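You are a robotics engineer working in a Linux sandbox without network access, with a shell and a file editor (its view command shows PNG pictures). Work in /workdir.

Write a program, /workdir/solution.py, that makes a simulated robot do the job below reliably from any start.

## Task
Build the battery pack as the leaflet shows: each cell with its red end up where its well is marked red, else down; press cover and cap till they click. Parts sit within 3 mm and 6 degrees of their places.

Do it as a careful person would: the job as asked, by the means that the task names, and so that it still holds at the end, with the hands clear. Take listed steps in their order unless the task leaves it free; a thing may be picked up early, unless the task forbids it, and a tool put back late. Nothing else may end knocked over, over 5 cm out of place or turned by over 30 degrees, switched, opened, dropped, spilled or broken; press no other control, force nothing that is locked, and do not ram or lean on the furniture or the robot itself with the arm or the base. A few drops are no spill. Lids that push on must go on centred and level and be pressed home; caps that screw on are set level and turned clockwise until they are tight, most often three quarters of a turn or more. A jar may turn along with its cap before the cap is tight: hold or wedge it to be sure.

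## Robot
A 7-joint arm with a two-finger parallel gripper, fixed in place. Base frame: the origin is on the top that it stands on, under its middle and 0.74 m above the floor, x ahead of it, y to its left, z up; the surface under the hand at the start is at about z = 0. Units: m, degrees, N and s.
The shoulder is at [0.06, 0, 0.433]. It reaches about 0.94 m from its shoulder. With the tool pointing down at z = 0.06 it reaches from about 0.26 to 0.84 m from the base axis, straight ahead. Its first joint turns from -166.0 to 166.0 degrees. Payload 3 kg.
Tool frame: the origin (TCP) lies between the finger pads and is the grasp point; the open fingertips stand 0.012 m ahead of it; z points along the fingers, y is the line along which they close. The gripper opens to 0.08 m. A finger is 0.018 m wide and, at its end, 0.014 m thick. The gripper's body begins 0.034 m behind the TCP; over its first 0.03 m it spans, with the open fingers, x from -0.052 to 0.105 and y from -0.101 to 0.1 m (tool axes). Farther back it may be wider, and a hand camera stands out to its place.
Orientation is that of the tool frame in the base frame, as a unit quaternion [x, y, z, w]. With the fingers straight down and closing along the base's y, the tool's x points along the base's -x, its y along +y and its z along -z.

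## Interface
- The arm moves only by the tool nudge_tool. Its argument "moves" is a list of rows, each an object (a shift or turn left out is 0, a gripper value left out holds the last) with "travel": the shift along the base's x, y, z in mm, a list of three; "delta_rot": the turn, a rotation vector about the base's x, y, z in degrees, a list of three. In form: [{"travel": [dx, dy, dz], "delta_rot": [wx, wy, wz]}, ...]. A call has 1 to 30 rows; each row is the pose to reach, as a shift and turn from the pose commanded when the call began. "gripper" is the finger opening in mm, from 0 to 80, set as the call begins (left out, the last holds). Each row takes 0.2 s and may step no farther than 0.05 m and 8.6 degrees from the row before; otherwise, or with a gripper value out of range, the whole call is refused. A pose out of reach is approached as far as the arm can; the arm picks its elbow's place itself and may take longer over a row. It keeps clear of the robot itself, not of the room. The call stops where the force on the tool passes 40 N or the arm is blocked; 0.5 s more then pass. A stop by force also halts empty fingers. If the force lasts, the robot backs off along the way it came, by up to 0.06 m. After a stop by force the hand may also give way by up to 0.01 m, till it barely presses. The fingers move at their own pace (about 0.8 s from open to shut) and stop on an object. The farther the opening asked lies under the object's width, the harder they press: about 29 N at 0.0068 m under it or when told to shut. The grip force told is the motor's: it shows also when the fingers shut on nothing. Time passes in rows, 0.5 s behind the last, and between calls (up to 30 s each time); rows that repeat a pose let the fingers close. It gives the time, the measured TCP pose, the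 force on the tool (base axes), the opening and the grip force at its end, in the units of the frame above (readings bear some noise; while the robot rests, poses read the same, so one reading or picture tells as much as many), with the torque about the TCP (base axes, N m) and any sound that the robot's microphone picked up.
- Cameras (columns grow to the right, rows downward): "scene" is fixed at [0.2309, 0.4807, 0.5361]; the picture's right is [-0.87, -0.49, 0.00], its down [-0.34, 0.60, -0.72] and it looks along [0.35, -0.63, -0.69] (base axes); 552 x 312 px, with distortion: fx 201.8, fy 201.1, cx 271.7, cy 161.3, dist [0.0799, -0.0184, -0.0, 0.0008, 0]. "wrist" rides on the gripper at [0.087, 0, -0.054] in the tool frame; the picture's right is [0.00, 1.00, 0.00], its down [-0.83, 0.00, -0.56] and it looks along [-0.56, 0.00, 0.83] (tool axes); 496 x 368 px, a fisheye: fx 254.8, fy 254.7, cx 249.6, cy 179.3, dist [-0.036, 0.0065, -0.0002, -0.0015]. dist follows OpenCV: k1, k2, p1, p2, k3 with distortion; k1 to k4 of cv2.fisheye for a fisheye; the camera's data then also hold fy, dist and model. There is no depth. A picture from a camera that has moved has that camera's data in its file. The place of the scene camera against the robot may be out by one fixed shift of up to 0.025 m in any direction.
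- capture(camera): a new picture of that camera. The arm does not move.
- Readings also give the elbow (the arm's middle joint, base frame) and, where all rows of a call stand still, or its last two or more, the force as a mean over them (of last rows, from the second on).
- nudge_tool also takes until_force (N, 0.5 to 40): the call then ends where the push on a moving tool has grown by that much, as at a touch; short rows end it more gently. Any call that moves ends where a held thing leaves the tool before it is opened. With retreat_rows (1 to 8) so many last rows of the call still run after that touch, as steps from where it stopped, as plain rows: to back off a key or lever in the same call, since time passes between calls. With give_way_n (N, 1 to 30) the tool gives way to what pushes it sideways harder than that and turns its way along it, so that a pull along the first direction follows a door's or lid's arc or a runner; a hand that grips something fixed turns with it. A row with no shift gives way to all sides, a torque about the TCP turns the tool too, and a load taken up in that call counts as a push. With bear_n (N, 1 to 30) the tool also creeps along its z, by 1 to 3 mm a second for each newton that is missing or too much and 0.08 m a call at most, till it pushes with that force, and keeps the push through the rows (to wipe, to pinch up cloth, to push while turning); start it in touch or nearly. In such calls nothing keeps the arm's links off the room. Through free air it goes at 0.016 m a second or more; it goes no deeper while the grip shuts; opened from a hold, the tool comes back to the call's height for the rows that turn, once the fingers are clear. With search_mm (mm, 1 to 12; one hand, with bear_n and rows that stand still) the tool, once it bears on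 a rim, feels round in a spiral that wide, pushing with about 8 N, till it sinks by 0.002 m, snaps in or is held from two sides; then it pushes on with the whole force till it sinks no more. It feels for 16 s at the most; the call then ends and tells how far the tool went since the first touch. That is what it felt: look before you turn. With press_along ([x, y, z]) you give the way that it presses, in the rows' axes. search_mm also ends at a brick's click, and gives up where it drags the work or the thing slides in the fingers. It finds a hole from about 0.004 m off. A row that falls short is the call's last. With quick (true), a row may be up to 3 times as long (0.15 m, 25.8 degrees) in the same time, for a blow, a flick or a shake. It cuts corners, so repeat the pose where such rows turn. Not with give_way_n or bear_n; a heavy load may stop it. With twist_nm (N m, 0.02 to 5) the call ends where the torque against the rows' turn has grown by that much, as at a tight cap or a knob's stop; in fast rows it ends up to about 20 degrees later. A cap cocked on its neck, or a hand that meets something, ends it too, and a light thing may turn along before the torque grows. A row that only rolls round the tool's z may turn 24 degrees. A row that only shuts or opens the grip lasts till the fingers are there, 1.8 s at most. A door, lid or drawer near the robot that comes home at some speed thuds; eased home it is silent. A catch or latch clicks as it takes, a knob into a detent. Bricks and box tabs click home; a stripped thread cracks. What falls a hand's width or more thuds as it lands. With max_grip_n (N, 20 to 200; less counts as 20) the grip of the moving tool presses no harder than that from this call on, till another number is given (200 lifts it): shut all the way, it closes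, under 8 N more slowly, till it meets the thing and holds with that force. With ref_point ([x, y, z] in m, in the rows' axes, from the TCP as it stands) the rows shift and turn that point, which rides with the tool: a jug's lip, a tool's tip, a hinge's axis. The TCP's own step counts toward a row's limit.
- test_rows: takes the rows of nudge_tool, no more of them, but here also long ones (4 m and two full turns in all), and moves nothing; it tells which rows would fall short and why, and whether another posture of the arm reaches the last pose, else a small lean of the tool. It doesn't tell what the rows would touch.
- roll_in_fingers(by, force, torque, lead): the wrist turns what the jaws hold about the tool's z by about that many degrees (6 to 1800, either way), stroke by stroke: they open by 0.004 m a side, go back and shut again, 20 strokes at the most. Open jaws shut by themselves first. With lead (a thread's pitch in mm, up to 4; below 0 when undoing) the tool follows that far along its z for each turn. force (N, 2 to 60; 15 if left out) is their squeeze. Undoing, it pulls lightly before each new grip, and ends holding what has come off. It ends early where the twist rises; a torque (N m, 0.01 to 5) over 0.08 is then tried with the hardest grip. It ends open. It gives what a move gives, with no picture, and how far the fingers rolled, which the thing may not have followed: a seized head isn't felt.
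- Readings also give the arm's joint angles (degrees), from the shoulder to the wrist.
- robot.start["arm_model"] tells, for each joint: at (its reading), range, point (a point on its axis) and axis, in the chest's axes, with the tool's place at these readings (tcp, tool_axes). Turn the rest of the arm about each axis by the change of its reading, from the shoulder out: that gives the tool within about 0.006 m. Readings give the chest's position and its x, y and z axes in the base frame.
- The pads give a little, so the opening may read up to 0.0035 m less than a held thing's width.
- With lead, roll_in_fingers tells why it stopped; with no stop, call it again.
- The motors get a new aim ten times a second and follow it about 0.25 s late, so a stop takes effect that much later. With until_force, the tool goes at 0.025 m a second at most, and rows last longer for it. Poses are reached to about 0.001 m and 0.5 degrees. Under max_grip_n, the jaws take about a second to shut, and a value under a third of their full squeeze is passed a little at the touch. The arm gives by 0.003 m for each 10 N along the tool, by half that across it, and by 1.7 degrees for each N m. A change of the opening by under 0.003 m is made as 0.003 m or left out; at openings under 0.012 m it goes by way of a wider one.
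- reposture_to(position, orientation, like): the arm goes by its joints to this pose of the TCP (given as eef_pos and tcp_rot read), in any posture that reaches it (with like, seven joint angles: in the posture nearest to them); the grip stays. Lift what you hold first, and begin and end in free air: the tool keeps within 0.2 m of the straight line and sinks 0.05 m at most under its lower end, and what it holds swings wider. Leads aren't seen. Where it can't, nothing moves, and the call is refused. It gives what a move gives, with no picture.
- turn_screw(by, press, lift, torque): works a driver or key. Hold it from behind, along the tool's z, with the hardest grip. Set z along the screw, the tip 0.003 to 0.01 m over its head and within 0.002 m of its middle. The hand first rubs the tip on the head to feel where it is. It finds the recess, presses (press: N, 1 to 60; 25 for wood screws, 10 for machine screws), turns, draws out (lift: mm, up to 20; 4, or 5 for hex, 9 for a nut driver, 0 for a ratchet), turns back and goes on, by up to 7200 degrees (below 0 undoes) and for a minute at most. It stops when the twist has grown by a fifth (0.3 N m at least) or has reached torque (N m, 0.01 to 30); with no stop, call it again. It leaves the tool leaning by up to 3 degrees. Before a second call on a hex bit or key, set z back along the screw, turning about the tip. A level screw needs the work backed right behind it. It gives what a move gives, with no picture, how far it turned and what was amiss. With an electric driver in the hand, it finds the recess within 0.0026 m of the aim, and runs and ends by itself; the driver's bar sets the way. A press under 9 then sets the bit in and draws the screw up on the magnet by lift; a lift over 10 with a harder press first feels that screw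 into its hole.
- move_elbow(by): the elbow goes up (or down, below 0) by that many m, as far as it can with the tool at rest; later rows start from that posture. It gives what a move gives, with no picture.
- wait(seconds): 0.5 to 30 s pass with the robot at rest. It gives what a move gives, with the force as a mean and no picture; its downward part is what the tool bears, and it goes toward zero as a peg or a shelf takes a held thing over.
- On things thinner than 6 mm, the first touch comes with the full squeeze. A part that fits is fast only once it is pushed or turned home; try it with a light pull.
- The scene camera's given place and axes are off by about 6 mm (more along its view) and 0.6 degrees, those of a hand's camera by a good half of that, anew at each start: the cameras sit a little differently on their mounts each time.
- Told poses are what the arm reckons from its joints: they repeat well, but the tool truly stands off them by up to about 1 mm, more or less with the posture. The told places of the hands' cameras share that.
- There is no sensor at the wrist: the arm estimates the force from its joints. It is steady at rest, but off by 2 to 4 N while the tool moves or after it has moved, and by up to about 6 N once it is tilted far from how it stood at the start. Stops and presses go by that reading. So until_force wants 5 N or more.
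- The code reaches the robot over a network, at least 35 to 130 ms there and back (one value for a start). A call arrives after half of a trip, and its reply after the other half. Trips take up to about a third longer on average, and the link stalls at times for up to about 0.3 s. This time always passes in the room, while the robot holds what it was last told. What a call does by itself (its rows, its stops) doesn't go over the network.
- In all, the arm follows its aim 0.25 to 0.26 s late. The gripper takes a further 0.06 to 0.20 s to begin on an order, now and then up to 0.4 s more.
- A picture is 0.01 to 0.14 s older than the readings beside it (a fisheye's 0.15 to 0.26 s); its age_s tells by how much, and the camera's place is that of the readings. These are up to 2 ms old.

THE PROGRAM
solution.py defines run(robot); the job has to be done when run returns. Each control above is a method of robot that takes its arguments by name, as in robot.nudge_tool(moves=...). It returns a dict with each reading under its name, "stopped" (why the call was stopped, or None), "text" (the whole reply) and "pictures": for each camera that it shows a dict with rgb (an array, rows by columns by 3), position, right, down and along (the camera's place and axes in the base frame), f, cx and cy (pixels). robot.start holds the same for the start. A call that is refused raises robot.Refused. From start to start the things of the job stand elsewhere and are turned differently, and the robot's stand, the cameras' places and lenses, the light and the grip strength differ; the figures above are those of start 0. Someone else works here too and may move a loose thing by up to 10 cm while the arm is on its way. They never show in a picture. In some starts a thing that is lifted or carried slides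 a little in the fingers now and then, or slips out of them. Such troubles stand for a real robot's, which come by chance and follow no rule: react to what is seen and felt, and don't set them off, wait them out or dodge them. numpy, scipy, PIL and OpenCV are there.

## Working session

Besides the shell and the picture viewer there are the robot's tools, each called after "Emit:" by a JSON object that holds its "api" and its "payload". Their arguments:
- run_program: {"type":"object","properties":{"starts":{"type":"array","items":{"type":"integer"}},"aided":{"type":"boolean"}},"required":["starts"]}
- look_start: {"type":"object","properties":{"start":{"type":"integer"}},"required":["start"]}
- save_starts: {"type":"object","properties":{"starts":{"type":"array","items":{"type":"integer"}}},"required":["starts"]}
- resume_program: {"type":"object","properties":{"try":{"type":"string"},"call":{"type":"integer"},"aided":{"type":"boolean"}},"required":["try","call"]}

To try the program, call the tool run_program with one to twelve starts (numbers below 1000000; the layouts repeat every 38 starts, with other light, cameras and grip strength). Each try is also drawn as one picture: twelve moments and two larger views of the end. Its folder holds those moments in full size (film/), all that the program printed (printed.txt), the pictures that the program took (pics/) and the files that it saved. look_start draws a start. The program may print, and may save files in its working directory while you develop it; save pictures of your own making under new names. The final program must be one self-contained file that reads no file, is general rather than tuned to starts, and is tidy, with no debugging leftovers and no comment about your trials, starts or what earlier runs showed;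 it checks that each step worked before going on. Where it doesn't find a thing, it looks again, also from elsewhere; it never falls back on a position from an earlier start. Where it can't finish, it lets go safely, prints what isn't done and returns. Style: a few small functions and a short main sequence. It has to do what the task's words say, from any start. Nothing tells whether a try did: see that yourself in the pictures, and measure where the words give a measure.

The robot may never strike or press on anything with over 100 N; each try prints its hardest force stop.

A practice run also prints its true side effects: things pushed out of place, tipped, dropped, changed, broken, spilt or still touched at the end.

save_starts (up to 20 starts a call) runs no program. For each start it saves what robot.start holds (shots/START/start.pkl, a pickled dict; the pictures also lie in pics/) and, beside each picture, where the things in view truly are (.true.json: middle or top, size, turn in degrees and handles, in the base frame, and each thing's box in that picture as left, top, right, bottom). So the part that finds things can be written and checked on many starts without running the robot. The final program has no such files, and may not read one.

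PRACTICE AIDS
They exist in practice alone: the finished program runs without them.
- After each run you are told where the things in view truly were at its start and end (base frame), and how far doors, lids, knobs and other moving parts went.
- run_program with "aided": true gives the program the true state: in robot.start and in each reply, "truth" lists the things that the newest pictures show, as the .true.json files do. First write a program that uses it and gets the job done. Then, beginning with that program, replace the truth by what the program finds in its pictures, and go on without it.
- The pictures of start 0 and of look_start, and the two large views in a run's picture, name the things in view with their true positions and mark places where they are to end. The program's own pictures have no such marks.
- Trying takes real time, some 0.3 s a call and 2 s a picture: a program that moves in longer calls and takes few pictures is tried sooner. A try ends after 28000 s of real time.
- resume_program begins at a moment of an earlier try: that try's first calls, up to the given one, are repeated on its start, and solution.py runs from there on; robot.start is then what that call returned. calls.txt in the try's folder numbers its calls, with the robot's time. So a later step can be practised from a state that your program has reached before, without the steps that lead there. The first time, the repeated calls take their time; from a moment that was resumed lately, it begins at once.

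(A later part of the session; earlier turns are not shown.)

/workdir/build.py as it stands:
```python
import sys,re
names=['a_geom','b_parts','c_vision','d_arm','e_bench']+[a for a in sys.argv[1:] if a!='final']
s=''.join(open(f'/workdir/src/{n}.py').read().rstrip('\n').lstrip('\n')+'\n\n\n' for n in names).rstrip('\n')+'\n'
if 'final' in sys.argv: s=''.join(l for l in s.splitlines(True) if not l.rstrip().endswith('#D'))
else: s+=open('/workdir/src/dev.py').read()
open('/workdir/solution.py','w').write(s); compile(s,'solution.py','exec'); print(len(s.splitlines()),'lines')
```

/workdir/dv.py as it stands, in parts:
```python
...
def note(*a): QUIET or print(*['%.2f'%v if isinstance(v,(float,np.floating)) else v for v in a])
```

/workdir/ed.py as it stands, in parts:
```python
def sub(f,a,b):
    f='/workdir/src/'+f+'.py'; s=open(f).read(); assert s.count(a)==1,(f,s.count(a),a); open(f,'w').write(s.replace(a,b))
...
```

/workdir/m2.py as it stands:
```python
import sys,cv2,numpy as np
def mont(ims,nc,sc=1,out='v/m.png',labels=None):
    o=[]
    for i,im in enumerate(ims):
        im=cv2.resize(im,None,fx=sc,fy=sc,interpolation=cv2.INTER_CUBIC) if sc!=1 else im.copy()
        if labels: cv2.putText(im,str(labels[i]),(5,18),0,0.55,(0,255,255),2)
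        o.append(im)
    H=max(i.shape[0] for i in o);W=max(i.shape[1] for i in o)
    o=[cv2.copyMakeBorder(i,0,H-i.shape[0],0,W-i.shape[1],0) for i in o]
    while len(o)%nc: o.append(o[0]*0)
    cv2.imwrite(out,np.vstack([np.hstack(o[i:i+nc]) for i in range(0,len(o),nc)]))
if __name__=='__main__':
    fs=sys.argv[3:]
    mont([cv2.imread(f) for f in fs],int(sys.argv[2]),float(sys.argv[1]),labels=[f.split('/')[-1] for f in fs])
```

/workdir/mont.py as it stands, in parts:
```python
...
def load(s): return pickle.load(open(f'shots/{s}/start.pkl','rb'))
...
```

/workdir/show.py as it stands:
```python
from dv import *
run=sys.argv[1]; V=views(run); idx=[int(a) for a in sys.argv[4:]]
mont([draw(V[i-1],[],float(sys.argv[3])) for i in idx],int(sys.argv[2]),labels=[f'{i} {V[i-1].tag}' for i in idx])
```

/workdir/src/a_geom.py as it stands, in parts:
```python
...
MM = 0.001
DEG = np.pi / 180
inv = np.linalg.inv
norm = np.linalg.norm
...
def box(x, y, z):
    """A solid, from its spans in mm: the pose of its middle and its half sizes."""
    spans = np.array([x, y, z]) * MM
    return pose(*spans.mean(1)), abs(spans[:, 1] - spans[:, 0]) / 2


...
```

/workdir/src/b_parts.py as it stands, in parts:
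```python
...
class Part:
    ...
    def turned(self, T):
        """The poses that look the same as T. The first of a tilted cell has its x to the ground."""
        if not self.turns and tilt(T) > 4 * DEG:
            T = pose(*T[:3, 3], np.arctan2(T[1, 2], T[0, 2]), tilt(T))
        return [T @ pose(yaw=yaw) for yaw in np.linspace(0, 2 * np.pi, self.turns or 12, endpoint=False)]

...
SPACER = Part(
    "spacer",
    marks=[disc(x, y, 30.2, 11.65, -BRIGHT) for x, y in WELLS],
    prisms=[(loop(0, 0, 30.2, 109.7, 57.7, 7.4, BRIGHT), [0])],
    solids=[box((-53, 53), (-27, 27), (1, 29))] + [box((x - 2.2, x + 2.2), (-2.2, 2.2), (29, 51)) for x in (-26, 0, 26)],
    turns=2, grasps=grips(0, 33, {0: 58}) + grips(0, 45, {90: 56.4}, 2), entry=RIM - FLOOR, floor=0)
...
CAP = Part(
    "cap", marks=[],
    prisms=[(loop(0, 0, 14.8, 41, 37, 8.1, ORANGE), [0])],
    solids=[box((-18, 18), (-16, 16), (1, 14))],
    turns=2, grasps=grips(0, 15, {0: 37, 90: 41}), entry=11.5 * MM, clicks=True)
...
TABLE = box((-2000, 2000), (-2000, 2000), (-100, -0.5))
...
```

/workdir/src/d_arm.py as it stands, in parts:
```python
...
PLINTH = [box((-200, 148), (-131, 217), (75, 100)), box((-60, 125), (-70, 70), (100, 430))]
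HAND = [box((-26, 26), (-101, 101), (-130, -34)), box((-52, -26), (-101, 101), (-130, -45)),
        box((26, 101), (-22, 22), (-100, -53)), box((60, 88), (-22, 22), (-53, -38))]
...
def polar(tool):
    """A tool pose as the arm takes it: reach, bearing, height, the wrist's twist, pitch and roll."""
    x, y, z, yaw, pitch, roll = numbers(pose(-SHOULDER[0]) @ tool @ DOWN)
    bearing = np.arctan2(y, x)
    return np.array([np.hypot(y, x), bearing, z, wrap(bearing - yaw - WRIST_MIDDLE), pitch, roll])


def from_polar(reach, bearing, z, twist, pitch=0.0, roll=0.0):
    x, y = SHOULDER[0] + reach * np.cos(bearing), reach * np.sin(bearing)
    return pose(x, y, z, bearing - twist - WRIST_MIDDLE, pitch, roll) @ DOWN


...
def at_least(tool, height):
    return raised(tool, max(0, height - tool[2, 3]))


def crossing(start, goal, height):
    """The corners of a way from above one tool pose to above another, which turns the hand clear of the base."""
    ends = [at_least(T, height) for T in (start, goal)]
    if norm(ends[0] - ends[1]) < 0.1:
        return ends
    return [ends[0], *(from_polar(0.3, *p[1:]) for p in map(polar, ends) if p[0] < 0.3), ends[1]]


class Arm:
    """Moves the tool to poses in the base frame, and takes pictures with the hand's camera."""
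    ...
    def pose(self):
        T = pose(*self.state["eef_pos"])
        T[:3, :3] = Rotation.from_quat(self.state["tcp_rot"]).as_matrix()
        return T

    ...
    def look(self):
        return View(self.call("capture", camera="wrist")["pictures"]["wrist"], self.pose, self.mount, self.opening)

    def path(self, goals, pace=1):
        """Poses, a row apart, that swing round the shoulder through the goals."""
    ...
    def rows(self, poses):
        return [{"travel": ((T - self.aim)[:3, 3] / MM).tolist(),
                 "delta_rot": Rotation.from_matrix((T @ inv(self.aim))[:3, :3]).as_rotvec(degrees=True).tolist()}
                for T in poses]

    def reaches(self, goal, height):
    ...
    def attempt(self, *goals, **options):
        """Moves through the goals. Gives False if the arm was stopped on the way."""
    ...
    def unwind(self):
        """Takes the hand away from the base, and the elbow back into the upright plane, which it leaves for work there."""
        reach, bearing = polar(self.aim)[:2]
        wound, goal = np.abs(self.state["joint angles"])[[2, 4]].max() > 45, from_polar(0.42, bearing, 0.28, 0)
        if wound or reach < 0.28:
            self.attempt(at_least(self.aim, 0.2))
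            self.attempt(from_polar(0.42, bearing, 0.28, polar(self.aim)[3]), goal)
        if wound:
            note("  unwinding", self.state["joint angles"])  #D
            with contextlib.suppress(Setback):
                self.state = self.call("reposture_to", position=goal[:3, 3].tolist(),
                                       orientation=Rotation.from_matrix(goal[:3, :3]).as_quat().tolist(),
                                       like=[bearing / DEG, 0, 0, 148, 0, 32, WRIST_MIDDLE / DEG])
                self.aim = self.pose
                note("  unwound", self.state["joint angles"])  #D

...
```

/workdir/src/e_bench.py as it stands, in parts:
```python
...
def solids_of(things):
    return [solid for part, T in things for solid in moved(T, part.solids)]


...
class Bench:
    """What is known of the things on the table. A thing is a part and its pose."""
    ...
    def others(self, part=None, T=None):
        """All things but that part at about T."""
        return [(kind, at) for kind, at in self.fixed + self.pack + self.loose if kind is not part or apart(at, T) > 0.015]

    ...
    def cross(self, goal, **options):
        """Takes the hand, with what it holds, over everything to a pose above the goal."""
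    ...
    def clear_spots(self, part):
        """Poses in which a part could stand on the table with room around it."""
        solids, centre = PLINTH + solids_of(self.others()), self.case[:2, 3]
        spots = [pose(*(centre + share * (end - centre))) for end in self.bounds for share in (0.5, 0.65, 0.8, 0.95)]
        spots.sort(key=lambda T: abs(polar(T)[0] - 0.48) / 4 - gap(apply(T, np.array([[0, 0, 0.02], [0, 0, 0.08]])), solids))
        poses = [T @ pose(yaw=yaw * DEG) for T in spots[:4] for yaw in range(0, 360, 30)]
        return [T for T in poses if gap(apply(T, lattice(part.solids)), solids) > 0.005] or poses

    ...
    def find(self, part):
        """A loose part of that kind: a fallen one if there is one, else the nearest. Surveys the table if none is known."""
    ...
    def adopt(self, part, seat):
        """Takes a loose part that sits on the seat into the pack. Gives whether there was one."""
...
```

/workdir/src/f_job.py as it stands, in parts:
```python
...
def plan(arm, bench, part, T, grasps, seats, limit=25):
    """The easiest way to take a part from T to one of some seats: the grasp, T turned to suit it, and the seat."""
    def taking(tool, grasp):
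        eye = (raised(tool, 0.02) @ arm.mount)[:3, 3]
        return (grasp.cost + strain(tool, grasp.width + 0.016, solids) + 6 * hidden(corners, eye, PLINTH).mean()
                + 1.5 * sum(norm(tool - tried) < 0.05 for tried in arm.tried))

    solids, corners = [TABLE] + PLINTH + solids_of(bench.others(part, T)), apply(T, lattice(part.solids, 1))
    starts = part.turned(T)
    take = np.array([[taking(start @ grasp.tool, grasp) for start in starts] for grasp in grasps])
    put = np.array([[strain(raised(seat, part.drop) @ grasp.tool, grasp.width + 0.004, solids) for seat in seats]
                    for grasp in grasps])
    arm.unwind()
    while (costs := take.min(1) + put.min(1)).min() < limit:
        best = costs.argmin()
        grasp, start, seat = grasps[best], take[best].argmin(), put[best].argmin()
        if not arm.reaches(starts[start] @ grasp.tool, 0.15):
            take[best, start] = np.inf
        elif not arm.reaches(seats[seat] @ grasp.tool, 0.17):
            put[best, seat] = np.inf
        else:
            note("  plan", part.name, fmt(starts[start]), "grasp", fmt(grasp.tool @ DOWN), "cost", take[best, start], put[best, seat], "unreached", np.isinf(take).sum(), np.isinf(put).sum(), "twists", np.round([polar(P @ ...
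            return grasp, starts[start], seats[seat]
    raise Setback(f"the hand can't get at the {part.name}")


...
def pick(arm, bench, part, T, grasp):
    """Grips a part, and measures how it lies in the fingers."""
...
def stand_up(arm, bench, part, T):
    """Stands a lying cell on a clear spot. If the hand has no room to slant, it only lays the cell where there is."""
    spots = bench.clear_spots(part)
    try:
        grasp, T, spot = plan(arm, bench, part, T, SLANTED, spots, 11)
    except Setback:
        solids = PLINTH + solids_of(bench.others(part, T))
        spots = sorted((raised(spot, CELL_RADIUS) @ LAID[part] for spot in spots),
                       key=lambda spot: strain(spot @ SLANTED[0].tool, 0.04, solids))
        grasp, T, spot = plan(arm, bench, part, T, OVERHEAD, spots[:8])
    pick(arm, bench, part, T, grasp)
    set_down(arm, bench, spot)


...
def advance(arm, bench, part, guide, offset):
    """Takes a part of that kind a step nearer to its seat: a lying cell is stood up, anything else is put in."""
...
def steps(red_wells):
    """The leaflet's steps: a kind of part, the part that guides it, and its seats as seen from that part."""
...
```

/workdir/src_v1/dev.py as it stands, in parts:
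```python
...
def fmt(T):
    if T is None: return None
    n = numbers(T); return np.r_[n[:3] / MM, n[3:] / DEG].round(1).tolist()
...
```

```bash
cd /workdir && python show.py 023_start32 3 1.2 61 62 88 90 91 92; grep -v -E "  seen|track|in hand|lowered|seated|peck" runs/023_start7/notes.txt | cut -c1-260 | head -70
```

```text
[1] find case [602.2, 258.3, 2.4, 136.2, 0.0, 0.0] 0.34 0.28
[2] find case [317.2, -38.3, 0.0, 45.3, -0.0, -0.0] 0.47 0.90
[6] find case [306.8, -40.4, 0.3, 45.5, 0.0, 0.0] 0.69 0.57
[10] calib [-2.1, 2.2, 1.7, 0.6, 0.3, 0.0] [311.2, -42.3, -0.0, 45.0, 0.0, 0.0] 0.87
[10] find leaflet [472.3, -204.0, -3.4, -135.1, 0.0, 0.0] 0.82 0.94
[10] == spacer [0.0, 0.0, 14.3]
[10]   unwinding [99.2, 28.3, -100.0, 149.4, 42.0, 44.0, -75.0]
[10]   unwound [-1.6, -6.6, -3.3, 151.9, -0.5, 34.8, -44.6]
[10]   plan spacer [579.8, 260.3, -0.0, 136.1, 0.0, 0.0] grasp [0.0, 0.0, 33.0, 0.0, 0.0, 0.0] cost 0.23 0.71 unreached 0 0 twists [-65. -10.]
[11] SETBACK the spacer is no longer where it was [579.6, 259.8, 112.3, -43.8, 0.0, -179.9]
[14] == spacer [0.0, 0.0, 14.3]
[14]   plan spacer [528.5, 313.1, -0.0, 138.3, 0.0, 0.0] grasp [0.0, 0.0, 33.0, 0.0, 0.0, 0.0] cost 0.21 0.71 unreached 0 0 twists [-60. -10.]
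[16]   near [528.2, 313.8, -0.0, 138.2, 0.0, 0.0] 0.88
[16]    mv t=117 {'gripper': 0.0} err [-0.4 -0.3 -0.3]   F [-0.4, 0.1, 0.3] w 56.60 39.80
[17]   gripped [1.1, 0.3, 0.3, -0.1, 0.3, 0.1] 0.71
[18]    mv t=130 {'until_force': 6} err [ 0.3 -0.   3.8] TOUCH  F [0.6, 0.8, -0.9] w 56.60 39.30
[20]    mv t=139 {'until_force': 6} err [-0.3 -0.1  1. ] TOUCH  F [1.0, 1.6, 0.2] w 56.60 39.60
[21] == red-up cell [-39.0, 13.0, 0.0]
[21]    mv t=143 {} err [  0.3  -0.3 -51.3]  {'out of reach, approached as far as the arm can': 'row 2 (row 2: joint 4 at its end (1 is at the shoulder); short by 0.017 m and 0.0 degrees)'} F [-1.0, 0.6, 0.0] w 64.60 0.10
[21]    mv t=144 {} err [-160.3   27.2 -129.6]  {'out of reach, approached as far as the arm can': 'row 1 (row 1: joint 4 at its end (1 is at the shoulder); short by 0.038 m and 1.0 degrees)'} F [0.0, 0.6, -1.3] w 64.60 0.00
[21] SETBACK the hand can't get at the red-up cell [313.8, -43.1, 150.4, -135.1, 2.8, -179.7]
[21]    mv t=155 {} err [  0.3   0.  -37.5]  {'out of reach, approached as far as the arm can': 'row 1 (row 1: joint 4 at its end (1 is at the shoulder); short by 0.038 m and 0.0 degrees)'} F [-1.2, -0.2, -0.3] w 64.60 0.10
[24] == red-up cell [-39.0, 13.0, 0.0]
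[24]   plan red-up cell [487.9, -20.1, 0.0, 30.0, 0.0, 0.0] grasp [0.0, 0.0, 44.0, 0.0, 0.0, 0.0] cost 0.04 0.19 unreached 0 1 twists [12. 55.]
[26]   near [488.3, -19.8, 0.0, 30.0, 0.0, 0.0] 0.81
[26]    mv t=184 {'gripper': 0.0} err [-0.4 -0.1 -0.3]   F [0.0, 0.0, -0.3] w 21.10 39.40
[27]   gripped [0.9, 0.3, 0.3, -0.1, 0.3, 0.1] 0.77
[29] == red-up cell [-13.0, -13.0, 0.0]
[29]    mv t=199 {} err [ -0.3   0.  -37.2]  {'out of reach, approached as far as the arm can': 'row 2 (row 2: joint 4 at its end (1 is at the shoulder); short by 0.037 m and 0.0 degrees)'} F [-1.0, -0.2, -0.6] w 29.10 0.00
[29]   unwinding [-52.6, -9.8, 49.5, 151.6, 13.0, 35.5, -54.3]
[29]   unwound [-5.0, -6.6, 0.4, 152.0, 0.0, 34.6, -44.8]
[29]   plan red-up cell [356.9, 199.1, -0.0, 90.0, 0.0, 0.0] grasp [0.0, 0.0, 44.0, 0.0, 0.0, 0.0] cost 0.04 1.24 unreached 0 0 twists [-11.  -6.]
[31]   near [356.5, 199.9, 0.0, 90.0, 0.0, 0.0] 0.98
[31]    mv t=216 {'gripper': 0.0} err [ 0.3 -0.2 -0.7]   F [-0.3, 0.5, 0.9] w 21.10 40.40
[32]   gripped [0.8, 0.3, 0.7, -0.1, -0.2, -0.3] 0.84
[34] == red-up cell [13.0, 13.0, 0.0]
[34]    mv t=233 {} err [-84.    7.8 -39.4]  {'out of reach, approached as far as the arm can': 'row 3 (row 3: joint 5, 6 at its end (1 is at the shoulder); short by 0.018 m and 1.0 degrees)'} F [-2.0, 1.4, -0.8] w 29.10 0.00
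[34]   unwinding [27.8, 13.6, -38.4, 136.6, -163.8, -32.7, 111.4]
[34]   unwound [0.2, -6.5, -5.9, 151.8, -1.0, 35.0, -44.4]
[34]   plan red-up cell [171.1, -246.1, -0.0, -30.0, 0.0, 0.0] grasp [0.0, 0.0, 44.0, 0.0, 0.0, 0.0] cost 0.12 0.91 unreached 0 0 twists [  9. -14.]
[36]   near [173.2, -246.7, 0.0, -30.0, 0.0, 0.0] 0.71
[36]    mv t=250 {'gripper': 0.0} err [-0.4 -0.2 -0. ]   F [-0.6, 0.5, 0.4] w 21.10 40.40
[37]   gripped [0.6, 0.4, 0.0, 0.1, -0.1, 0.2] 0.72
[38]    mv t=260 {'until_force': 6} err [0.7 0.1 2.4] TOUCH  F [0.1, 1.1, -0.1] w 21.10 39.80
[38]    mv t=263 {'until_force': 6} err [0.1 0.5 3.4] TOUCH  F [-0.4, 1.8, -0.2] w 21.10 40.10
[38]    mv t=265 {'until_force': 6} err [-0.5  0.5  3.7] TOUCH  F [0.0, 1.0, -0.1] w 21.10 39.60
[38]    mv t=267 {'until_force': 6} err [-0.1 -0.1  3.6] TOUCH  F [-0.5, 1.0, -1.4] w 21.10 39.60
[40] == red-up cell [39.0, -13.0, 0.0]
[40]    mv t=277 {} err [-94.4  22.6 -48.6]  {'out of reach, approached as far as the arm can': 'row 3 (row 3: joint 6, 7 at its end (1 is at the shoulder); short by 0.036 m and 0.0 degrees)'} F [-0.6, 1.8, -0.4] w 29.10 0.00
[40]   plan red-up cell [98.2, -225.3, 0.0, -120.0, 0.0, 0.0] grasp [0.0, 0.0, 44.0, 0.0, 15.0, 0.0] cost 1.17 1.82 unreached 4 3 twists [ 85. -16.]
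[42]   near [96.4, -225.3, -0.0, -120.0, 0.0, 0.0] 0.95
[42]    mv t=292 {'gripper': 0.0} err [-0.1  0.3  0.3]   F [-0.1, 0.9, -0.6] w 21.10 40.10
[43]   gripped [0.6, 0.3, -0.2, -0.4, -0.1, 0.2] 0.82
[45] == white-up cell [-39.0, -13.0, 0.0]
[45]    mv t=312 {} err [-140.7   40.8  -60.4]  {'out of reach, approached as far as the arm can': 'row 2 (row 2: joint 6, 7 at its end (1 is at the shoulder); short by 0.03 m and 2.0 degrees)'} F [-1.7, 0.8, 0.7] w 29.10 0.20
[45]   unwinding [-21.8, 11.8, 18.4, 145.0, 156.9, -32.7, -208.6]
[45]   unwound [-18.1, -6.6, 2.1, 152.1, 0.3, 34.4, -45.3]
[45]   plan white-up cell [300.2, 95.4, 5.0, 60.0, 0.0, 0.0] grasp [0.0, 0.0, 44.0, 0.0, 0.0, 0.0] cost 0.50 0.24 unreached 0 0 twists [  7. -32.]
[47]   near [300.3, 96.3, 5.0, 60.0, 0.0, 0.0] 0.86
[47]    mv t=328 {'gripper': 0.0} err [-0.1 -0.9 -0.6]   F [-1.3, 0.5, -0.1] w 21.10 39.90
[48]   gripped [1.5, 0.2, 0.6, 0.3, -0.3, -0.6] 0.78
[49]    mv t=336 {'until_force': 6} err [ 0.5 -0.1  2.8] TOUCH  F [-1.4, 1.0, -0.7] w 21.10 40.40
[49]    mv t=339 {'until_force': 6} err [ 0.2 -0.1  3.7] TOUCH  F [-0.6, 1.2, 0.6] w 21.10 39.90
[50] == white-up cell [-13.0, 13.0, 0.0]
[50]    mv t=346 {} err [ -0.   -0.  -49.9]  {'out of reach, approached as far as the arm can': 'row 1 (row 1: joint 4 at its end (1 is at the shoulder); short by 0.01 m and 0.0 degrees)'} F [-0.5, 1.0, -0.6] w 29.10 0.00
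[50]    mv t=347 {} err [-151.7    3.4 -129.1]  {'out of reach, approached as far as the arm can': "row 1 (row 1: the arm would meet the robot's body; short by 0.039 m and 0.0 degrees)"} F [-0.6, 0.3, -1.1] w 29.10 0.10
[50]   unwinding [-33.9, 5.4, 18.7, 173.9, -44.5, 2.1, -45.6]
[50]   unwound [-1.7, -6.5, 0.4, 151.8, -0.2, 34.9, -44.5]
[50]   plan white-up cell [171.8, -89.9, 5.0, 0.0, 0.0, 0.0] grasp [0.0, 0.0, 44.0, 0.0, 45.0, 0.0] cost 2.54 3.64 unreached 0 0 twists [ 6. -9.]
[52]   near [173.2, -90.0, 5.0, -0.0, 0.0, -0.0] 0.85
```

View /workdir/v/m.png

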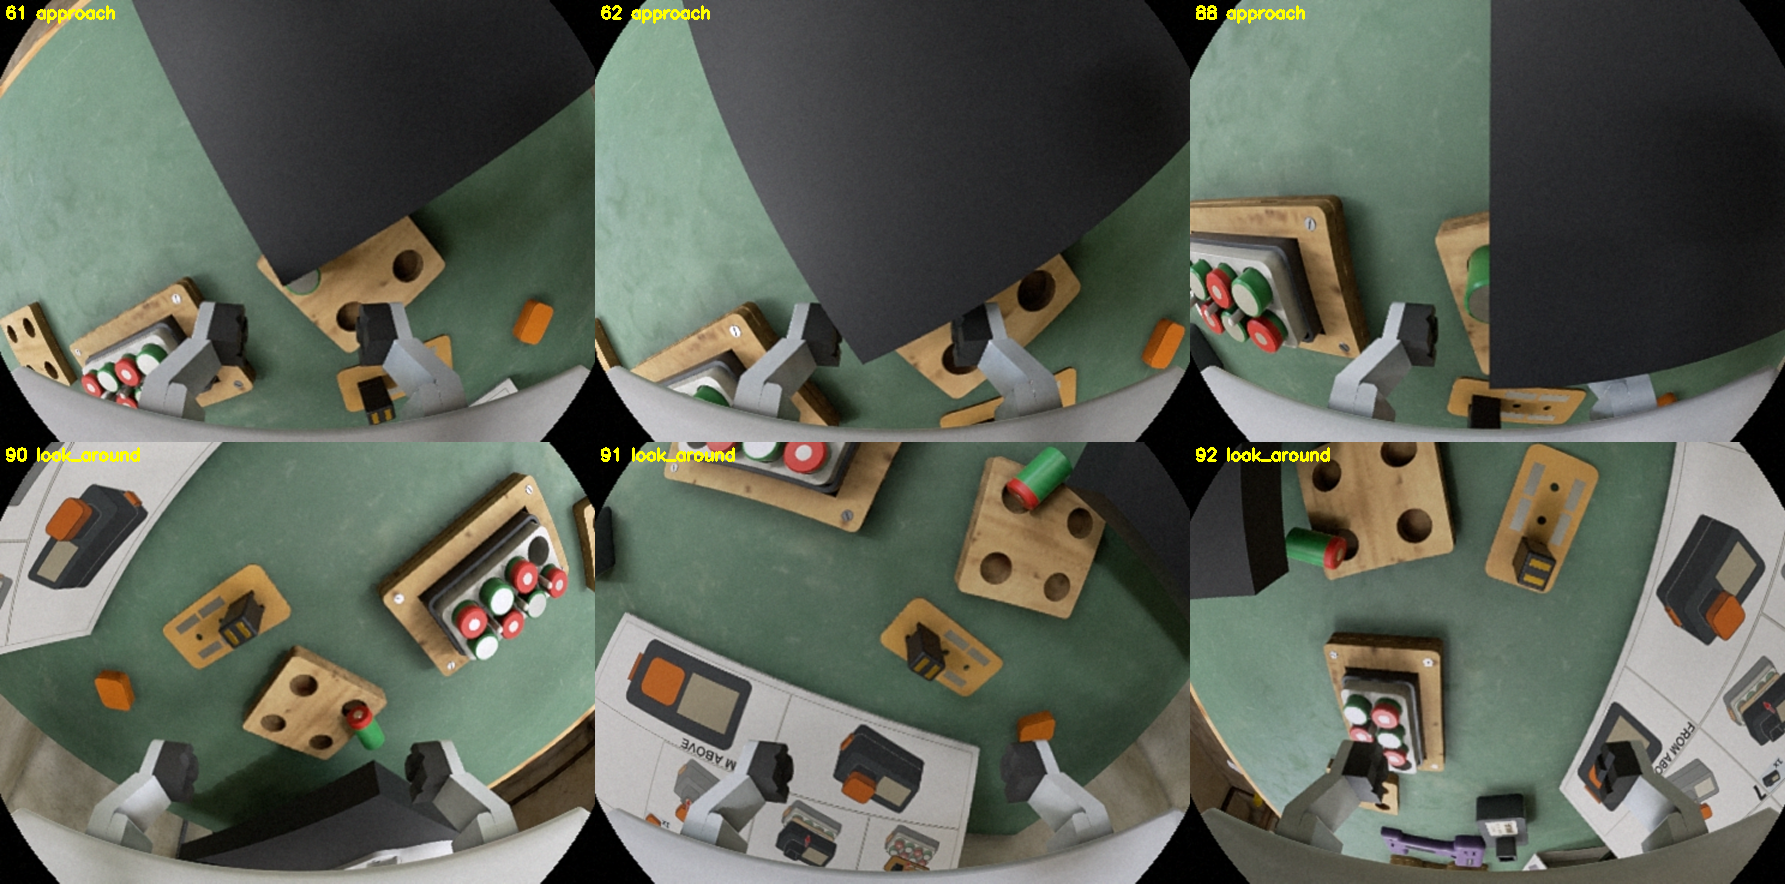

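```bash
cd /workdir && cat ed.py; cat src/x_drop.py; cat > t24.py <<'EOF'
from dv import *
import glob,os
for f in sorted(glob.glob('runs/0[12]*/log.pkl')):
    run=f.split('/')[1]
    if int(run[:3])<18: continue
    try: L=pickle.load(open(f,'rb'))
    except Exception as e: continue
    prev=None
    for i,(tag,pic,tool,w,m,truth,t) in enumerate(L):
        if tag in('look_around',) and truth and i>=2 and L[i-1][0]==tag==L[i-2][0] and (i+1==len(L) or L[i+1][0]!=tag):
            odd=[(o['name'][:12],o['centre'],o['yaw'],o['tilt']) for o in truth if 8<o.get('tilt',0)<172 and 'leaflet' not in o['name']]
            if odd and odd!=prev: print(run,i,odd)
            prev=odd
EOF
python t24.py
```

```text
def sub(f,a,b):
    f='/workdir/src/'+f+'.py'; s=open(f).read(); assert s.count(a)==1,(f,s.count(a),a); open(f,'w').write(s.replace(a,b))
def between(f,a,b,new):
    f='/workdir/src/'+f+'.py'; s=open(f).read(); i=s.index(a); j=s.index(b,i) if b else len(s); open(f,'w').write(s[:i]+new+s[j:])
def run(robot):
    import random
    arm = Arm(robot)
    bench = Bench(arm)
    rng = random.Random(int(arm.pose[0, 3] * 1e4))
    steps = [(SPACER, CASE, pose(z=FLOOR))]
    cells = [(RED_CELL if w in bench.red_wells else WHITE_CELL, SPACER, pose(w[0] * MM, w[1] * MM)) for w in WELLS]
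    rng.shuffle(cells)
    steps += cells + [(BOARD, SPACER, pose(z=CELL_HEIGHT)), (COVER, SPACER, pose(z=RIM - FLOOR)), (CAP, SPACER, pose(0.026, 0, 0.078))]
    for part, guide, offset in steps:
        try:
            if part is SPACER or (not part.turns and rng.random() < 0.3):
                install(arm, bench, part, guide, offset); continue
            seat = dict(bench.pack)[guide] @ offset
            held, turn = pick(arm, bench, part, seat)
            goal = seat @ turn @ inv(held)
            height = max(0.087 + arm.aim[2, 3], goal[2, 3] + 0.07)
            way = arm.path(crossing(arm.aim, goal, height))
            k = rng.randrange(1, len(way) + 1)
            arm.attempt(*way[:k])
            arm.state = robot.nudge_tool(moves=arm.rows([arm.aim] * 3), gripper=80)
            note('DROP', part.name, k, len(way), fmt(arm.pose)[:3])
            reach, bearing = polar(arm.pose)[:2]
            for twist in (-110, 0, 110):
                arm.travel(from_polar(max(reach, 0.36), bearing, 0.16, twist * DEG), 0.16)
                dropview(arm)
        except Setback as e:
            note('SETBACK', e); arm.aim = arm.pose; arm.attempt(arm.aim, gripper=80); arm.attempt(at_least(arm.aim, 0.18))
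def dropview(arm): return arm.look()
021_start13 40 [('battery cell', [0.134, -0.117, 0.011], 102.0, 90)]
022_start28 14 [('cell spacer', [0.411, 0.245, 0.048], -180.0, 19)]
023_start32 91 [('battery cell', [0.144, 0.211, 0.028], 164.0, 90)]
023_start6 68 [('battery cell', [0.477, 0.273, 0.011], -100.0, 90)]
023_start8 55 [('battery cell', [0.268, 0.323, 0.03], -147.0, 135)]
```

```bash
cd /workdir && cp -r src src_v2 && cat > e1.py <<'EOF'
from ed import *
sub('d_arm','''        return [{"travel": ((T - self.aim)[:3, 3] / MM).tolist(),
                 "delta_rot": Rotation.from_matrix((T @ inv(self.aim))[:3, :3]).as_rotvec(degrees=True).tolist()}
                for T in poses]
''','''        """The rows that lead through the poses; their turns run on past half a turn."""
        rows, last = [], np.zeros(3)
        for T in poses:
            turn = Rotation.from_matrix((T @ inv(self.aim))[:3, :3]).as_rotvec(degrees=True)
            last = min(turn, turn * (1 - 360 / max(norm(turn), 1)), key=lambda way: norm(way - last))
            rows.append({"travel": ((T - self.aim)[:3, 3] / MM).tolist(), "delta_rot": last.tolist()})
        return rows
''')
sub('d_arm','''            self.attempt(at_least(self.aim, 0.2))
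            self.attempt(from_polar(0.42, bearing, 0.28, polar(self.aim)[3]), goal)
''','''            self.attempt(at_least(self.aim, 0.15 if self.load else 0.125), from_polar(0.42, bearing, 0.28, twist), goal)
''')
sub('d_arm','''        reach, bearing = polar(self.aim)[:2]
        wound''','''        reach, bearing, _, twist = polar(self.aim)[:4]
        wound''')
sub('d_arm','''HAND = [''','''BASE = [box((-200, 148), (-131, 217), (0, 100)), PLINTH[1]]     # the plinth, and what it overhangs
HAND = [''')
sub('f_job','solids, corners = [TABLE] + PLINTH +','solids, corners = [TABLE] + BASE +')
sub('f_job','        solids = PLINTH + solids_of(bench.others(part, T))','        solids = BASE + solids_of(bench.others(part, T))')
sub('e_bench','solids, centre = PLINTH + solids_of','solids, centre = BASE + solids_of')
EOF
python e1.py; cat > src/x_drop.py <<'EOF'
def run(robot):
    import random
    arm = Arm(robot)
    bench = Bench(arm)
    rng = random.Random(int(arm.pose[0, 3] * 1e4))
    for part, guide, offsets in steps(bench.red_wells):
        for offset in offsets:
            try:
                if part is CAP: guide, offset = SPACER, pose(0.026, 0, 0.078)
                if part is SPACER or (not part.turns and rng.random() < 0.25):
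                    advance(arm, bench, part, guide, offset); bench.adopt(part, bench.seat(guide, offset)); continue
                grasp, T, seat = plan(arm, bench, part, bench.find(part), part.grasps, part.turned(bench.seat(guide, offset)))
                pick(arm, bench, part, T, grasp)
                goal = seat @ inv(arm.held)
                height = max(0.087 + arm.aim[2, 3], goal[2, 3] + 0.07)
                way = arm.path(crossing(arm.aim, goal, height), 0.6)
                k = rng.choice([rng.randrange(2, 6), rng.randrange(2, len(way) + 1)])
                arm.attempt(*way[:k])
                arm.load = None
                arm.state = robot.nudge_tool(moves=arm.rows([arm.aim] * 3), gripper=80)
                note('DROP', part.name, k, len(way), fmt(arm.pose)[:3])
                reach, bearing = polar(arm.pose)[:2]
                for twist in (-110, 0, 110):
                    bench.cross(from_polar(max(reach, 0.36), bearing, 0.16, twist * DEG))
                    dropview(arm)
            except Setback as e:
                note('SETBACK', e); arm.load = None; arm.aim = arm.pose; arm.attempt(arm.aim, gripper=80); arm.attempt(at_least(arm.aim, 0.15))
def dropview(arm): return arm.look()
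EOF
python build.py f_job x_drop
```

```text
1128 lines
```

Emit:
{"api": "run_program", "payload": {"starts": [1,3,4,5,10,20], "aided": true}}

```text
start 1: the program ran to its end; ended at 390 s after 278 calls; force stops 0; side effects: none; picture: runs/026_start1/film.png
truly, at the start (base frame, m): cell spacer middle [0.607, 0.361, 0.026], turned -163.0 degrees; battery cell middle [0.343, -0.006, 0.022], turned 38.0 degrees; battery cell middle [0.274, 0.198, 0.027], turned -171.0 degrees; battery cell middle [0.317, 0.372, 0.022], turned -133.0 degrees; battery cell middle [0.336, 0.154, 0.027], turned -171.0 degrees; battery cell middle [0.591, 0.203, 0.027], turned -164.0 degrees; battery cell middle [0.741, 0.108, 0.022], turned 110.0 degrees; battery cell middle [0.577, 0.254, 0.027], turned -164.0 degrees; battery cell middle [0.685, 0.104, 0.022], turned 133.0 degrees; link board middle [0.463, 0.331, 0.023], turned 78.0 degrees; battery cover middle [0.515, 0.082, 0.036], turned -161.0 degrees; terminal cap middle [0.227, 0.321, 0.008], turned 12.0 degrees; cell stand middle [0.305, 0.176, 0.009], turned 9.0 degrees; battery pack leaflet middle [0.46, 0.524, 0.133], turned 0.0 degrees; battery case middle [0.463, 0.2, 0.021], turned 0.0 degrees
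truly, at the end (base frame, m): cell spacer middle [0.46, 0.198, 0.04], turned -180.0 degrees; battery cell middle [0.447, 0.185, 0.036], turned 98.0 degrees; battery cell middle [0.447, 0.206, 0.061], turned 174.0 degrees; battery cell middle [0.421, 0.212, 0.036], turned -101.0 degrees; battery cell middle [0.336, 0.154, 0.027], turned -171.0 degrees; battery cell middle [0.474, 0.185, 0.036], turned -134.0 degrees; battery cell middle [0.499, 0.185, 0.036], turned 170.0 degrees; battery cell middle [0.421, 0.185, 0.035], turned -165.0 degrees; battery cell middle [0.696, 0.133, 0.011], turned 111.0 degrees; link board middle [0.461, 0.331, 0.023], turned 78.0 degrees; battery cover middle [0.516, 0.083, 0.036], turned -161.0 degrees; terminal cap middle [0.228, 0.322, 0.008], turned 11.0 degrees; cell stand middle [0.305, 0.176, 0.009], turned 9.0 degrees; battery case middle [0.463, 0.199, 0.021], turned 0.0 degrees; battery pack leaflet middle [0.46, 0.524, 0.133], turned 0.0 degrees; cell stand middle [0.61, 0.236, 0.009], turned 16.0 degrees

start 3: the program ran to its end; ended at 448 s after 288 calls; force stops 0; side effects: none; picture: runs/026_start3/film.png
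truly, at the start (base frame, m): cell spacer middle [0.23, -0.162, 0.026], turned 92.0 degrees; battery cell middle [0.13, -0.245, 0.022], turned -112.0 degrees; battery cell middle [0.072, -0.255, 0.027], turned 88.0 degrees; battery cell middle [0.263, -0.322, 0.022], turned 14.0 degrees; battery cell middle [0.016, -0.307, 0.027], turned 88.0 degrees; battery cell middle [0.147, -0.526, 0.027], turned 117.0 degrees; battery cell middle [0.024, -0.465, 0.022], turned -59.0 degrees; battery cell middle [0.195, -0.502, 0.027], turned 117.0 degrees; battery cell middle [0.055, -0.521, 0.022], turned 159.0 degrees; link board middle [0.328, -0.447, 0.023], turned -106.0 degrees; battery cover middle [0.384, -0.587, 0.036], turned -39.0 degrees; terminal cap middle [0.354, -0.06, 0.008], turned 37.0 degrees; cell stand middle [0.183, -0.538, 0.009], turned -63.0 degrees; cell stand middle [0.044, -0.281, 0.009], turned -92.0 degrees; battery case middle [0.2, -0.363, 0.021], turned -90.0 degrees
truly, at the end (base frame, m): cell spacer middle [0.2, -0.361, 0.04], turned 90.0 degrees; battery cell middle [0.124, -0.323, 0.011], turned -95.0 degrees; battery cell middle [0.213, -0.349, 0.036], turned 123.0 degrees; battery cell middle [0.299, -0.301, 0.011], turned -58.0 degrees; battery cell middle [0.016, -0.307, 0.027], turned 88.0 degrees; battery cell middle [0.155, -0.504, 0.039], turned 121.0 degrees; battery cell middle [0.213, -0.374, 0.036], turned 12.0 degrees; battery cell middle [0.195, -0.501, 0.027], turned 115.0 degrees; battery cell middle [0.012, -0.537, 0.011], turned 110.0 degrees; link board middle [0.336, -0.444, 0.023], turned -106.0 degrees; battery cover middle [0.327, -0.399, 0.031], turned -111.0 degrees; terminal cap middle [0.353, -0.06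, 0.008], turned 37.0 degrees; battery pack leaflet middle [0.512, -0.286, 0.133], turned -91.0 degrees; battery case middle [0.2, -0.363, 0.021], turned -90.0 degrees; cell stand middle [0.044, -0.281, 0.009], turned -92.0 degrees

start 4: the program ran to its end; ended at 368 s after 258 calls; force stops 0; side effects: none; picture: runs/026_start4/film.png
truly, at the start (base frame, m): cell spacer middle [0.422, 0.009, 0.026], turned 64.0 degrees; battery cell middle [0.305, 0.046, 0.022], turned -167.0 degrees; battery cell middle [0.251, 0.185, 0.027], turned 165.0 degrees; battery cell middle [0.46, 0.233, 0.022], turned 180.0 degrees; battery cell middle [0.289, 0.119, 0.027], turned 165.0 degrees; battery cell middle [0.609, 0.089, 0.027], turned -173.0 degrees; battery cell middle [0.548, -0.006, 0.022], turned -112.0 degrees; battery cell middle [0.602, 0.142, 0.027], turned -173.0 degrees; battery cell middle [0.728, 0.079, 0.022], turned -13.0 degrees; link board middle [0.353, 0.289, 0.023], turned 112.0 degrees; battery cover middle [0.614, 0.272, 0.036], turned -135.0 degrees; terminal cap middle [0.14, 0.306, 0.008], turned -160.0 degrees; battery case middle [0.463, 0.15, 0.021], turned 0.0 degrees; cell stand middle [0.632, 0.119, 0.009], turned 7.0 degrees; cell stand middle [0.27, 0.152, 0.009], turned -15.0 degrees
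truly, at the end (base frame, m): cell spacer middle [0.461, 0.15, 0.04], turned 0.0 degrees; battery cell middle [0.44, 0.063, 0.011], turned -122.0 degrees; battery cell middle [0.251, 0.185, 0.027], turned 165.0 degrees; battery cell middle [0.452, 0.214, 0.022], turned -172.0 degrees; battery cell middle [0.289, 0.119, 0.027], turned 165.0 degrees; battery cell middle [0.608, 0.088, 0.027], turned -174.0 degrees; battery cell middle [0.605, 0.022, 0.022], turned -108.0 degrees; battery cell middle [0.474, 0.137, 0.036], turned -114.0 degrees; battery cell middle [0.728, 0.079, 0.022], turned -13.0 degrees; link board middle [0.357, 0.285, 0.023], turned 115.0 degrees; battery cover middle [0.592, 0.272, 0.036], turned -108.0 degrees; terminal cap middle [0.069, 0.279, 0.008], turned -156.0 degrees; cell stand middle [0.27, 0.152, 0.009], turned -15.0 degrees; battery pack leaflet middle [0.433, 0.477, 0.133], turned 1.0 degrees; battery case middle [0.463, 0.15, 0.021], turned 0.0 degrees

start 5: the program ran to its end; ended at 445 s after 305 calls; force stops 0; side effects: none; picture: runs/026_start5/film.png
truly, at the start (base frame, m): cell spacer middle [0.195, 0.373, 0.026], turned -121.0 degrees; battery cell middle [0.289, 0.016, 0.022], turned -6.0 degrees; battery cell middle [0.23, 0.138, 0.027], turned -167.0 degrees; battery cell middle [0.216, 0.278, 0.022], turned 12.0 degrees; battery cell middle [0.294, 0.097, 0.027], turned -167.0 degrees; battery cell middle [0.488, 0.195, 0.027], turned 169.0 degrees; battery cell middle [0.493, 0.023, 0.022], turned -82.0 degrees; battery cell middle [0.498, 0.248, 0.027], turned 169.0 degrees; battery cell middle [0.54, 0.313, 0.022], turned 13.0 degrees; link board middle [0.325, 0.397, 0.023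], turned -162.0 degrees; battery cover middle [0.545, 0.404, 0.036], turned -34.0 degrees; terminal cap middle [0.077, 0.354, 0.008], turned -123.0 degrees; cell stand middle [0.519, 0.216, 0.009], turned -11.0 degrees; cell stand middle [0.262, 0.118, 0.009], turned 13.0 degrees
truly, at the end (base frame, m): cell spacer middle [0.36, 0.249, 0.04], turned -180.0 degrees; battery cell middle [0.373, 0.262, 0.036], turned -63.0 degrees; battery cell middle [0.23, 0.138, 0.027], turned -167.0 degrees; battery cell middle [0.215, 0.278, 0.022], turned 12.0 degrees; battery cell middle [0.294, 0.097, 0.027], turned -167.0 degrees; battery cell middle [0.399, 0.262, 0.036], turned 139.0 degrees; battery cell middle [0.489, 0.049, 0.022], turned -78.0 degrees; battery cell middle [0.464, 0.249, 0.023], turned 153.0 degrees; battery cell middle [0.541, 0.313, 0.022], turned 12.0 degrees; link board middle [0.323, 0.397, 0.023], turned -162.0 degrees; battery cover middle [0.539, 0.413, 0.036], turned -38.0 degrees; terminal cap middle [0.077, 0.354, 0.008], turned -123.0 degrees; battery case middle [0.363, 0.249, 0.021], turned 0.0 degrees; cell stand middle [0.262, 0.118, 0.009], turned 13.0 degrees; battery pack leaflet middle [0.36, 0.574, 0.133], turned 0.0 degrees

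start 10: the program ran to its end; ended at 405 s after 280 calls; force stops 0; side effects: none; picture: runs/026_start10/film.png
truly, at the start (base frame, m): cell spacer middle [0.337, 0.398, 0.026], turned -97.0 degrees; battery cell middle [0.37, 0.112, 0.022], turned -63.0 degrees; battery cell middle [0.263, 0.242, 0.027], turned 180.0 degrees; battery cell middle [0.284, 0.296, 0.022], turned 155.0 degrees; battery cell middle [0.317, 0.188, 0.027], turned 180.0 degrees; battery cell middle [0.601, 0.243, 0.027], turned -179.0 degrees; battery cell middle [0.692, 0.15, 0.022], turned -58.0 degrees; battery cell middle [0.6, 0.297, 0.027], turned -179.0 degrees; battery cell middle [0.717, 0.386, 0.022], turned -163.0 degrees; link board middle [0.464, 0.402, 0.023], turned -36.0 degrees; battery cover middle [0.524, 0.048, 0.036], turned -169.0 degrees; terminal cap middle [0.243, 0.427, 0.008], turned -53.0 degrees; battery case middle [0.463, 0.25, 0.021], turned 0.0 degrees
truly, at the end (base frame, m): cell spacer middle [0.46, 0.248, 0.04], turned -180.0 degrees; battery cell middle [0.418, 0.15, 0.011], turned -60.0 degrees; battery cell middle [0.263, 0.242, 0.027], turned 180.0 degrees; battery cell middle [0.338, 0.197, 0.039], turned 180.0 degrees; battery cell middle [0.421, 0.235, 0.036], turned -179.0 degrees; link board middle [0.437, 0.374, 0.023], turned 43.0 degrees; battery cover middle [0.654, 0.03, 0.033], turned -152.0 degrees; terminal cap middle [0.249, 0.434, 0.008], turned -50.0 degrees; cell stand middle [0.29, 0.215, 0.009], turned 0.0 degrees; battery pack leaflet middle [0.46, 0.574, 0.133], turned 0.0 degrees; battery case middle [0.463, 0.249, 0.021], turned 0.0 degrees; cell stand middle [0.627, 0.27, 0.009], turned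 1.0 degrees

start 20: the program ran to its end; ended at 424 s after 291 calls; force stops 0; side effects: none; picture: runs/026_start20/film.png
truly, at the start (base frame, m): cell spacer middle [0.379, 0.116, 0.026], turned -42.0 degrees; battery cell middle [0.322, 0.014, 0.022], turned -139.0 degrees; battery cell middle [0.223, 0.255, 0.027], turned -180.0 degrees; battery cell middle [0.304, 0.361, 0.022], turned -179.0 degrees; battery cell middle [0.277, 0.201, 0.027], turned -180.0 degrees; battery cell middle [0.543, 0.208, 0.027], turned -173.0 degrees; battery cell middle [0.602, 0.094, 0.022], turned 27.0 degrees; battery cell middle [0.535, 0.262, 0.027], turned -173.0 degrees; battery cell middle [0.675, 0.325, 0.022], turned -116.0 degrees; link board middle [0.225, 0.39, 0.023], turned 119.0 degrees; battery cover middle [0.465, 0.378, 0.036], turned -175.0 degrees; terminal cap middle [0.077, 0.249, 0.008], turned -95.0 degrees; cell stand middle [0.566, 0.238, 0.009], turned 7.0 degrees; battery case middle [0.413, 0.25, 0.021], turned 0.0 degrees; cell stand middle [0.25, 0.228, 0.009], turned 0.0 degrees; battery pack leaflet middle [0.487, 0.575, 0.133], turned 2.0 degrees
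truly, at the end (base frame, m): cell spacer middle [0.411, 0.249, 0.04], turned -180.0 degrees; battery cell middle [0.424, 0.262, 0.036], turned -108.0 degrees; battery cell middle [0.243, 0.261, 0.039], turned 177.0 degrees; battery cell middle [0.31, 0.298, 0.011], turned 131.0 degrees; battery cell middle [0.276, 0.2, 0.027], turned 180.0 degrees; battery cell middle [0.542, 0.208, 0.027], turned -172.0 degrees; battery cell middle [0.602, 0.094, 0.022], turned 27.0 degrees; battery cell middle [0.372, 0.235, 0.036], turned -173.0 degrees; battery cell middle [0.565, 0.322, 0.011], turned -31.0 degrees; link board middle [0.336, 0.336, 0.038], turned 66.0 degrees; battery cover middle [0.468, 0.373, 0.036], turned -169.0 degrees; terminal cap middle [0.081, 0.246, 0.008], turned -95.0 degrees; cell stand middle [0.25, 0.228, 0.009], turned 0.0 degrees; battery case middle [0.413, 0.249, 0.021], turned 0.0 degrees
```

```bash
cd /workdir && cat > t25.py <<'EOF'
from dv import *
import glob,os,re
for run in sorted(glob.glob('runs/026*')):
    L=pickle.load(open(run+'/log.pkl','rb')); txt=open(run+'/notes.txt').read()
    for m in re.finditer(r'\[(\d+)\] (DROP .*|SETBACK .*)',txt):
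        i=int(m.group(1))
        if 'SETB' in m.group(2): print(run[5:],i,m.group(2)); continue
        before=[o for e in L[:i] for o in (e[5] or [])]
        new={tuple(o['centre']):o for e in L[i:i+3] for o in e[5]}
        ch=[(o['name'][-6:],(np.array(o['centre'])*1000).astype(int).tolist(),o['yaw'],o['tilt']) for o in new.values() if 'leaf' not in o['name'] and not any(p['name']==o['name'] and norm(np.subtract(p['centre'],o['centre']))<.0025 for p in before)]
        print(run[5:],i,m.group(2),ch)
EOF
python t25.py
```

```text
026_start1 18 DROP red-up cell 12 12 [422.4, 212.3, 130.6] [('y cell', [420, 213, 36], -101.0, 0)]
026_start1 29 DROP red-up cell 5 14 [666.7, 121.0, 131.2] [('y cell', [696, 133, 11], 111.0, 90)]
026_start1 45 DROP white-up cell 3 9 [337.3, 154.1, 114.1] []
026_start1 56 DROP white-up cell 12 14 [449.2, 219.6, 135.8] [('y cell', [447, 206, 61], 174.0, 145)]
026_start1 62 DROP link board 3 15 [469.4, 356.8, 118.0] []
026_start1 68 DROP cover 3 25 [492.2, 73.5, 144.2] []
026_start1 74 DROP cap 3 20 [228.2, 322.6, 84.0] []
026_start10 18 DROP red-up cell 5 12 [380.1, 129.1, 131.2] [('y cell', [418, 150, 11], -60.0, 90)]
026_start10 29 DROP red-up cell 14 14 [473.4, 261.3, 130.9] [('y cell', [472, 262, 36], -35.0, 0)]
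026_start10 50 DROP white-up cell 5 11 [338.5, 197.5, 135.9] [('y cell', [338, 197, 39], 180.0, 180)]
026_start10 56 DROP white-up cell 2 14 [263.6, 242.8, 92.2] []
026_start10 62 DROP link board 9 11 [490.6, 292.9, 168.6] [(' board', [437, 374, 23], 43.0, 0)]
026_start10 68 DROP cover 15 26 [505.1, 144.6, 169.2] [(' cover', [654, 30, 33], -152.0, 90)]
026_start10 74 DROP cap 2 18 [243.7, 428.0, 68.7] [('al cap', [249, 434, 8], -50.0, 0)]
026_start20 18 DROP red-up cell 6 9 [335.2, 323.2, 130.5] [('y cell', [291, 325, 11], -55.0, 90)]
026_start20 24 DROP red-up cell 3 15 [602.5, 94.3, 108.7] []
026_start20 35 DROP red-up cell 10 14 [538.4, 274.3, 131.4] [('y cell', [531, 343, 11], 151.0, 90)]
026_start20 46 DROP white-up cell 4 11 [542.7, 208.4, 135.9] []
026_start20 52 DROP white-up cell 2 11 [276.7, 201.6, 92.8] []
026_start20 58 DROP white-up cell 5 14 [242.2, 261.2, 136.1] [('y cell', [243, 261, 39], 177.0, 180)]
026_start20 64 DROP link board 9 20 [281.1, 383.5, 169.4] [('y cell', [310, 298, 11], 131.0, 90), (' board', [336, 336, 38], 66.0, 18)]
026_start20 70 DROP cover 3 28 [438.2, 376.2, 144.2] [('y cell', [565, 322, 11], -31.0, 90), (' cover', [468, 373, 36], -169.0, 0)]
026_start20 76 DROP cap 4 26 [77.1, 248.6, 107.9] [('al cap', [81, 246, 8], -95.0, 0)]
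026_start3 18 DROP red-up cell 3 8 [264.5, -322.4, 109.2] [('y cell', [299, -301, 11], -58.0, 90)]
026_start3 24 DROP red-up cell 8 10 [164.6, -319.5, 131.1] [('y cell', [124, -323, 11], -95.0, 90)]
026_start3 30 DROP red-up cell 13 13 [214.2, -373.7, 131.3] [('y cell', [212, -372, 36], 12.0, 0)]
026_start3 36 DROP red-up cell 2 16 [56.7, -521.5, 87.6] [('y cell', [12, -537, 11], 110.0, 90)]
026_start3 42 DROP white-up cell 3 11 [196.9, -502.1, 114.1] []
026_start3 53 DROP white-up cell 5 11 [156.3, -505.2, 135.8] [('y cell', [155, -504, 39], 121.0, 180)]
026_start3 59 DROP white-up cell 4 8 [196.0, -502.1, 135.5] []
026_start3 65 DROP link board 4 11 [322.7, -472.0, 143.4] [(' board', [331, -441, 23], -109.0, 0)]
026_start3 71 DROP cover 14 16 [229.4, -426.4, 169.8] [(' board', [336, -444, 23], -106.0, 0), (' cover', [327, -399, 31], -111.0, 114)]
026_start3 77 DROP cap 4 23 [354.4, -60.5, 122.1] []
026_start4 18 DROP red-up cell 5 8 [451.9, 214.4, 130.6] [('y cell', [452, 214, 22], -172.0, 0)]
026_start4 23 SETBACK the red-up cell is not where it was seen
026_start4 24 SETBACK the red-up cell is no longer where it was
026_start4 27 DROP red-up cell 9 14 [410.1, 82.7, 130.9] [('y cell', [440, 63, 11], -122.0, 90)]
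026_start4 33 DROP white-up cell 4 11 [601.8, 142.7, 135.5] []
026_start4 39 DROP white-up cell 3 12 [608.6, 89.0, 113.9] []
026_start4 50 DROP white-up cell 3 10 [608.5, 88.3, 114.1] []
026_start4 56 DROP link board 5 19 [343.4, 313.8, 168.3] [(' board', [357, 285, 23], 115.0, 0)]
026_start4 62 DROP cover 7 21 [577.7, 233.5, 169.3] [(' cover', [592, 272, 36], -108.0, 0)]
026_start4 68 DROP cap 5 24 [140.0, 305.6, 149.7] [('al cap', [69, 279, 8], -156.0, 0)]
026_start5 20 DROP red-up cell 2 9 [215.5, 278.0, 87.5] []
026_start5 26 DROP red-up cell 2 12 [540.4, 312.6, 87.6] []
026_start5 37 DROP red-up cell 5 13 [489.3, 48.9, 131.1] [('y cell', [489, 49, 22], -78.0, 0)]
026_start5 43 DROP white-up cell 4 11 [498.6, 247.8, 136.5] []
026_start5 49 DROP white-up cell 3 11 [487.1, 195.2, 113.7] []
026_start5 55 DROP white-up cell 7 9 [420.9, 243.8, 135.2] [('y cell', [464, 248, 23], 153.0, 139)]
026_start5 66 DROP link board 4 30 [299.5, 389.3, 142.8] []
026_start5 72 DROP cover 4 13 [566.7, 389.9, 169.7] [(' cover', [539, 413, 36], -38.0, 0)]
026_start5 78 DROP cap 4 20 [76.6, 354.8, 121.7] []
```

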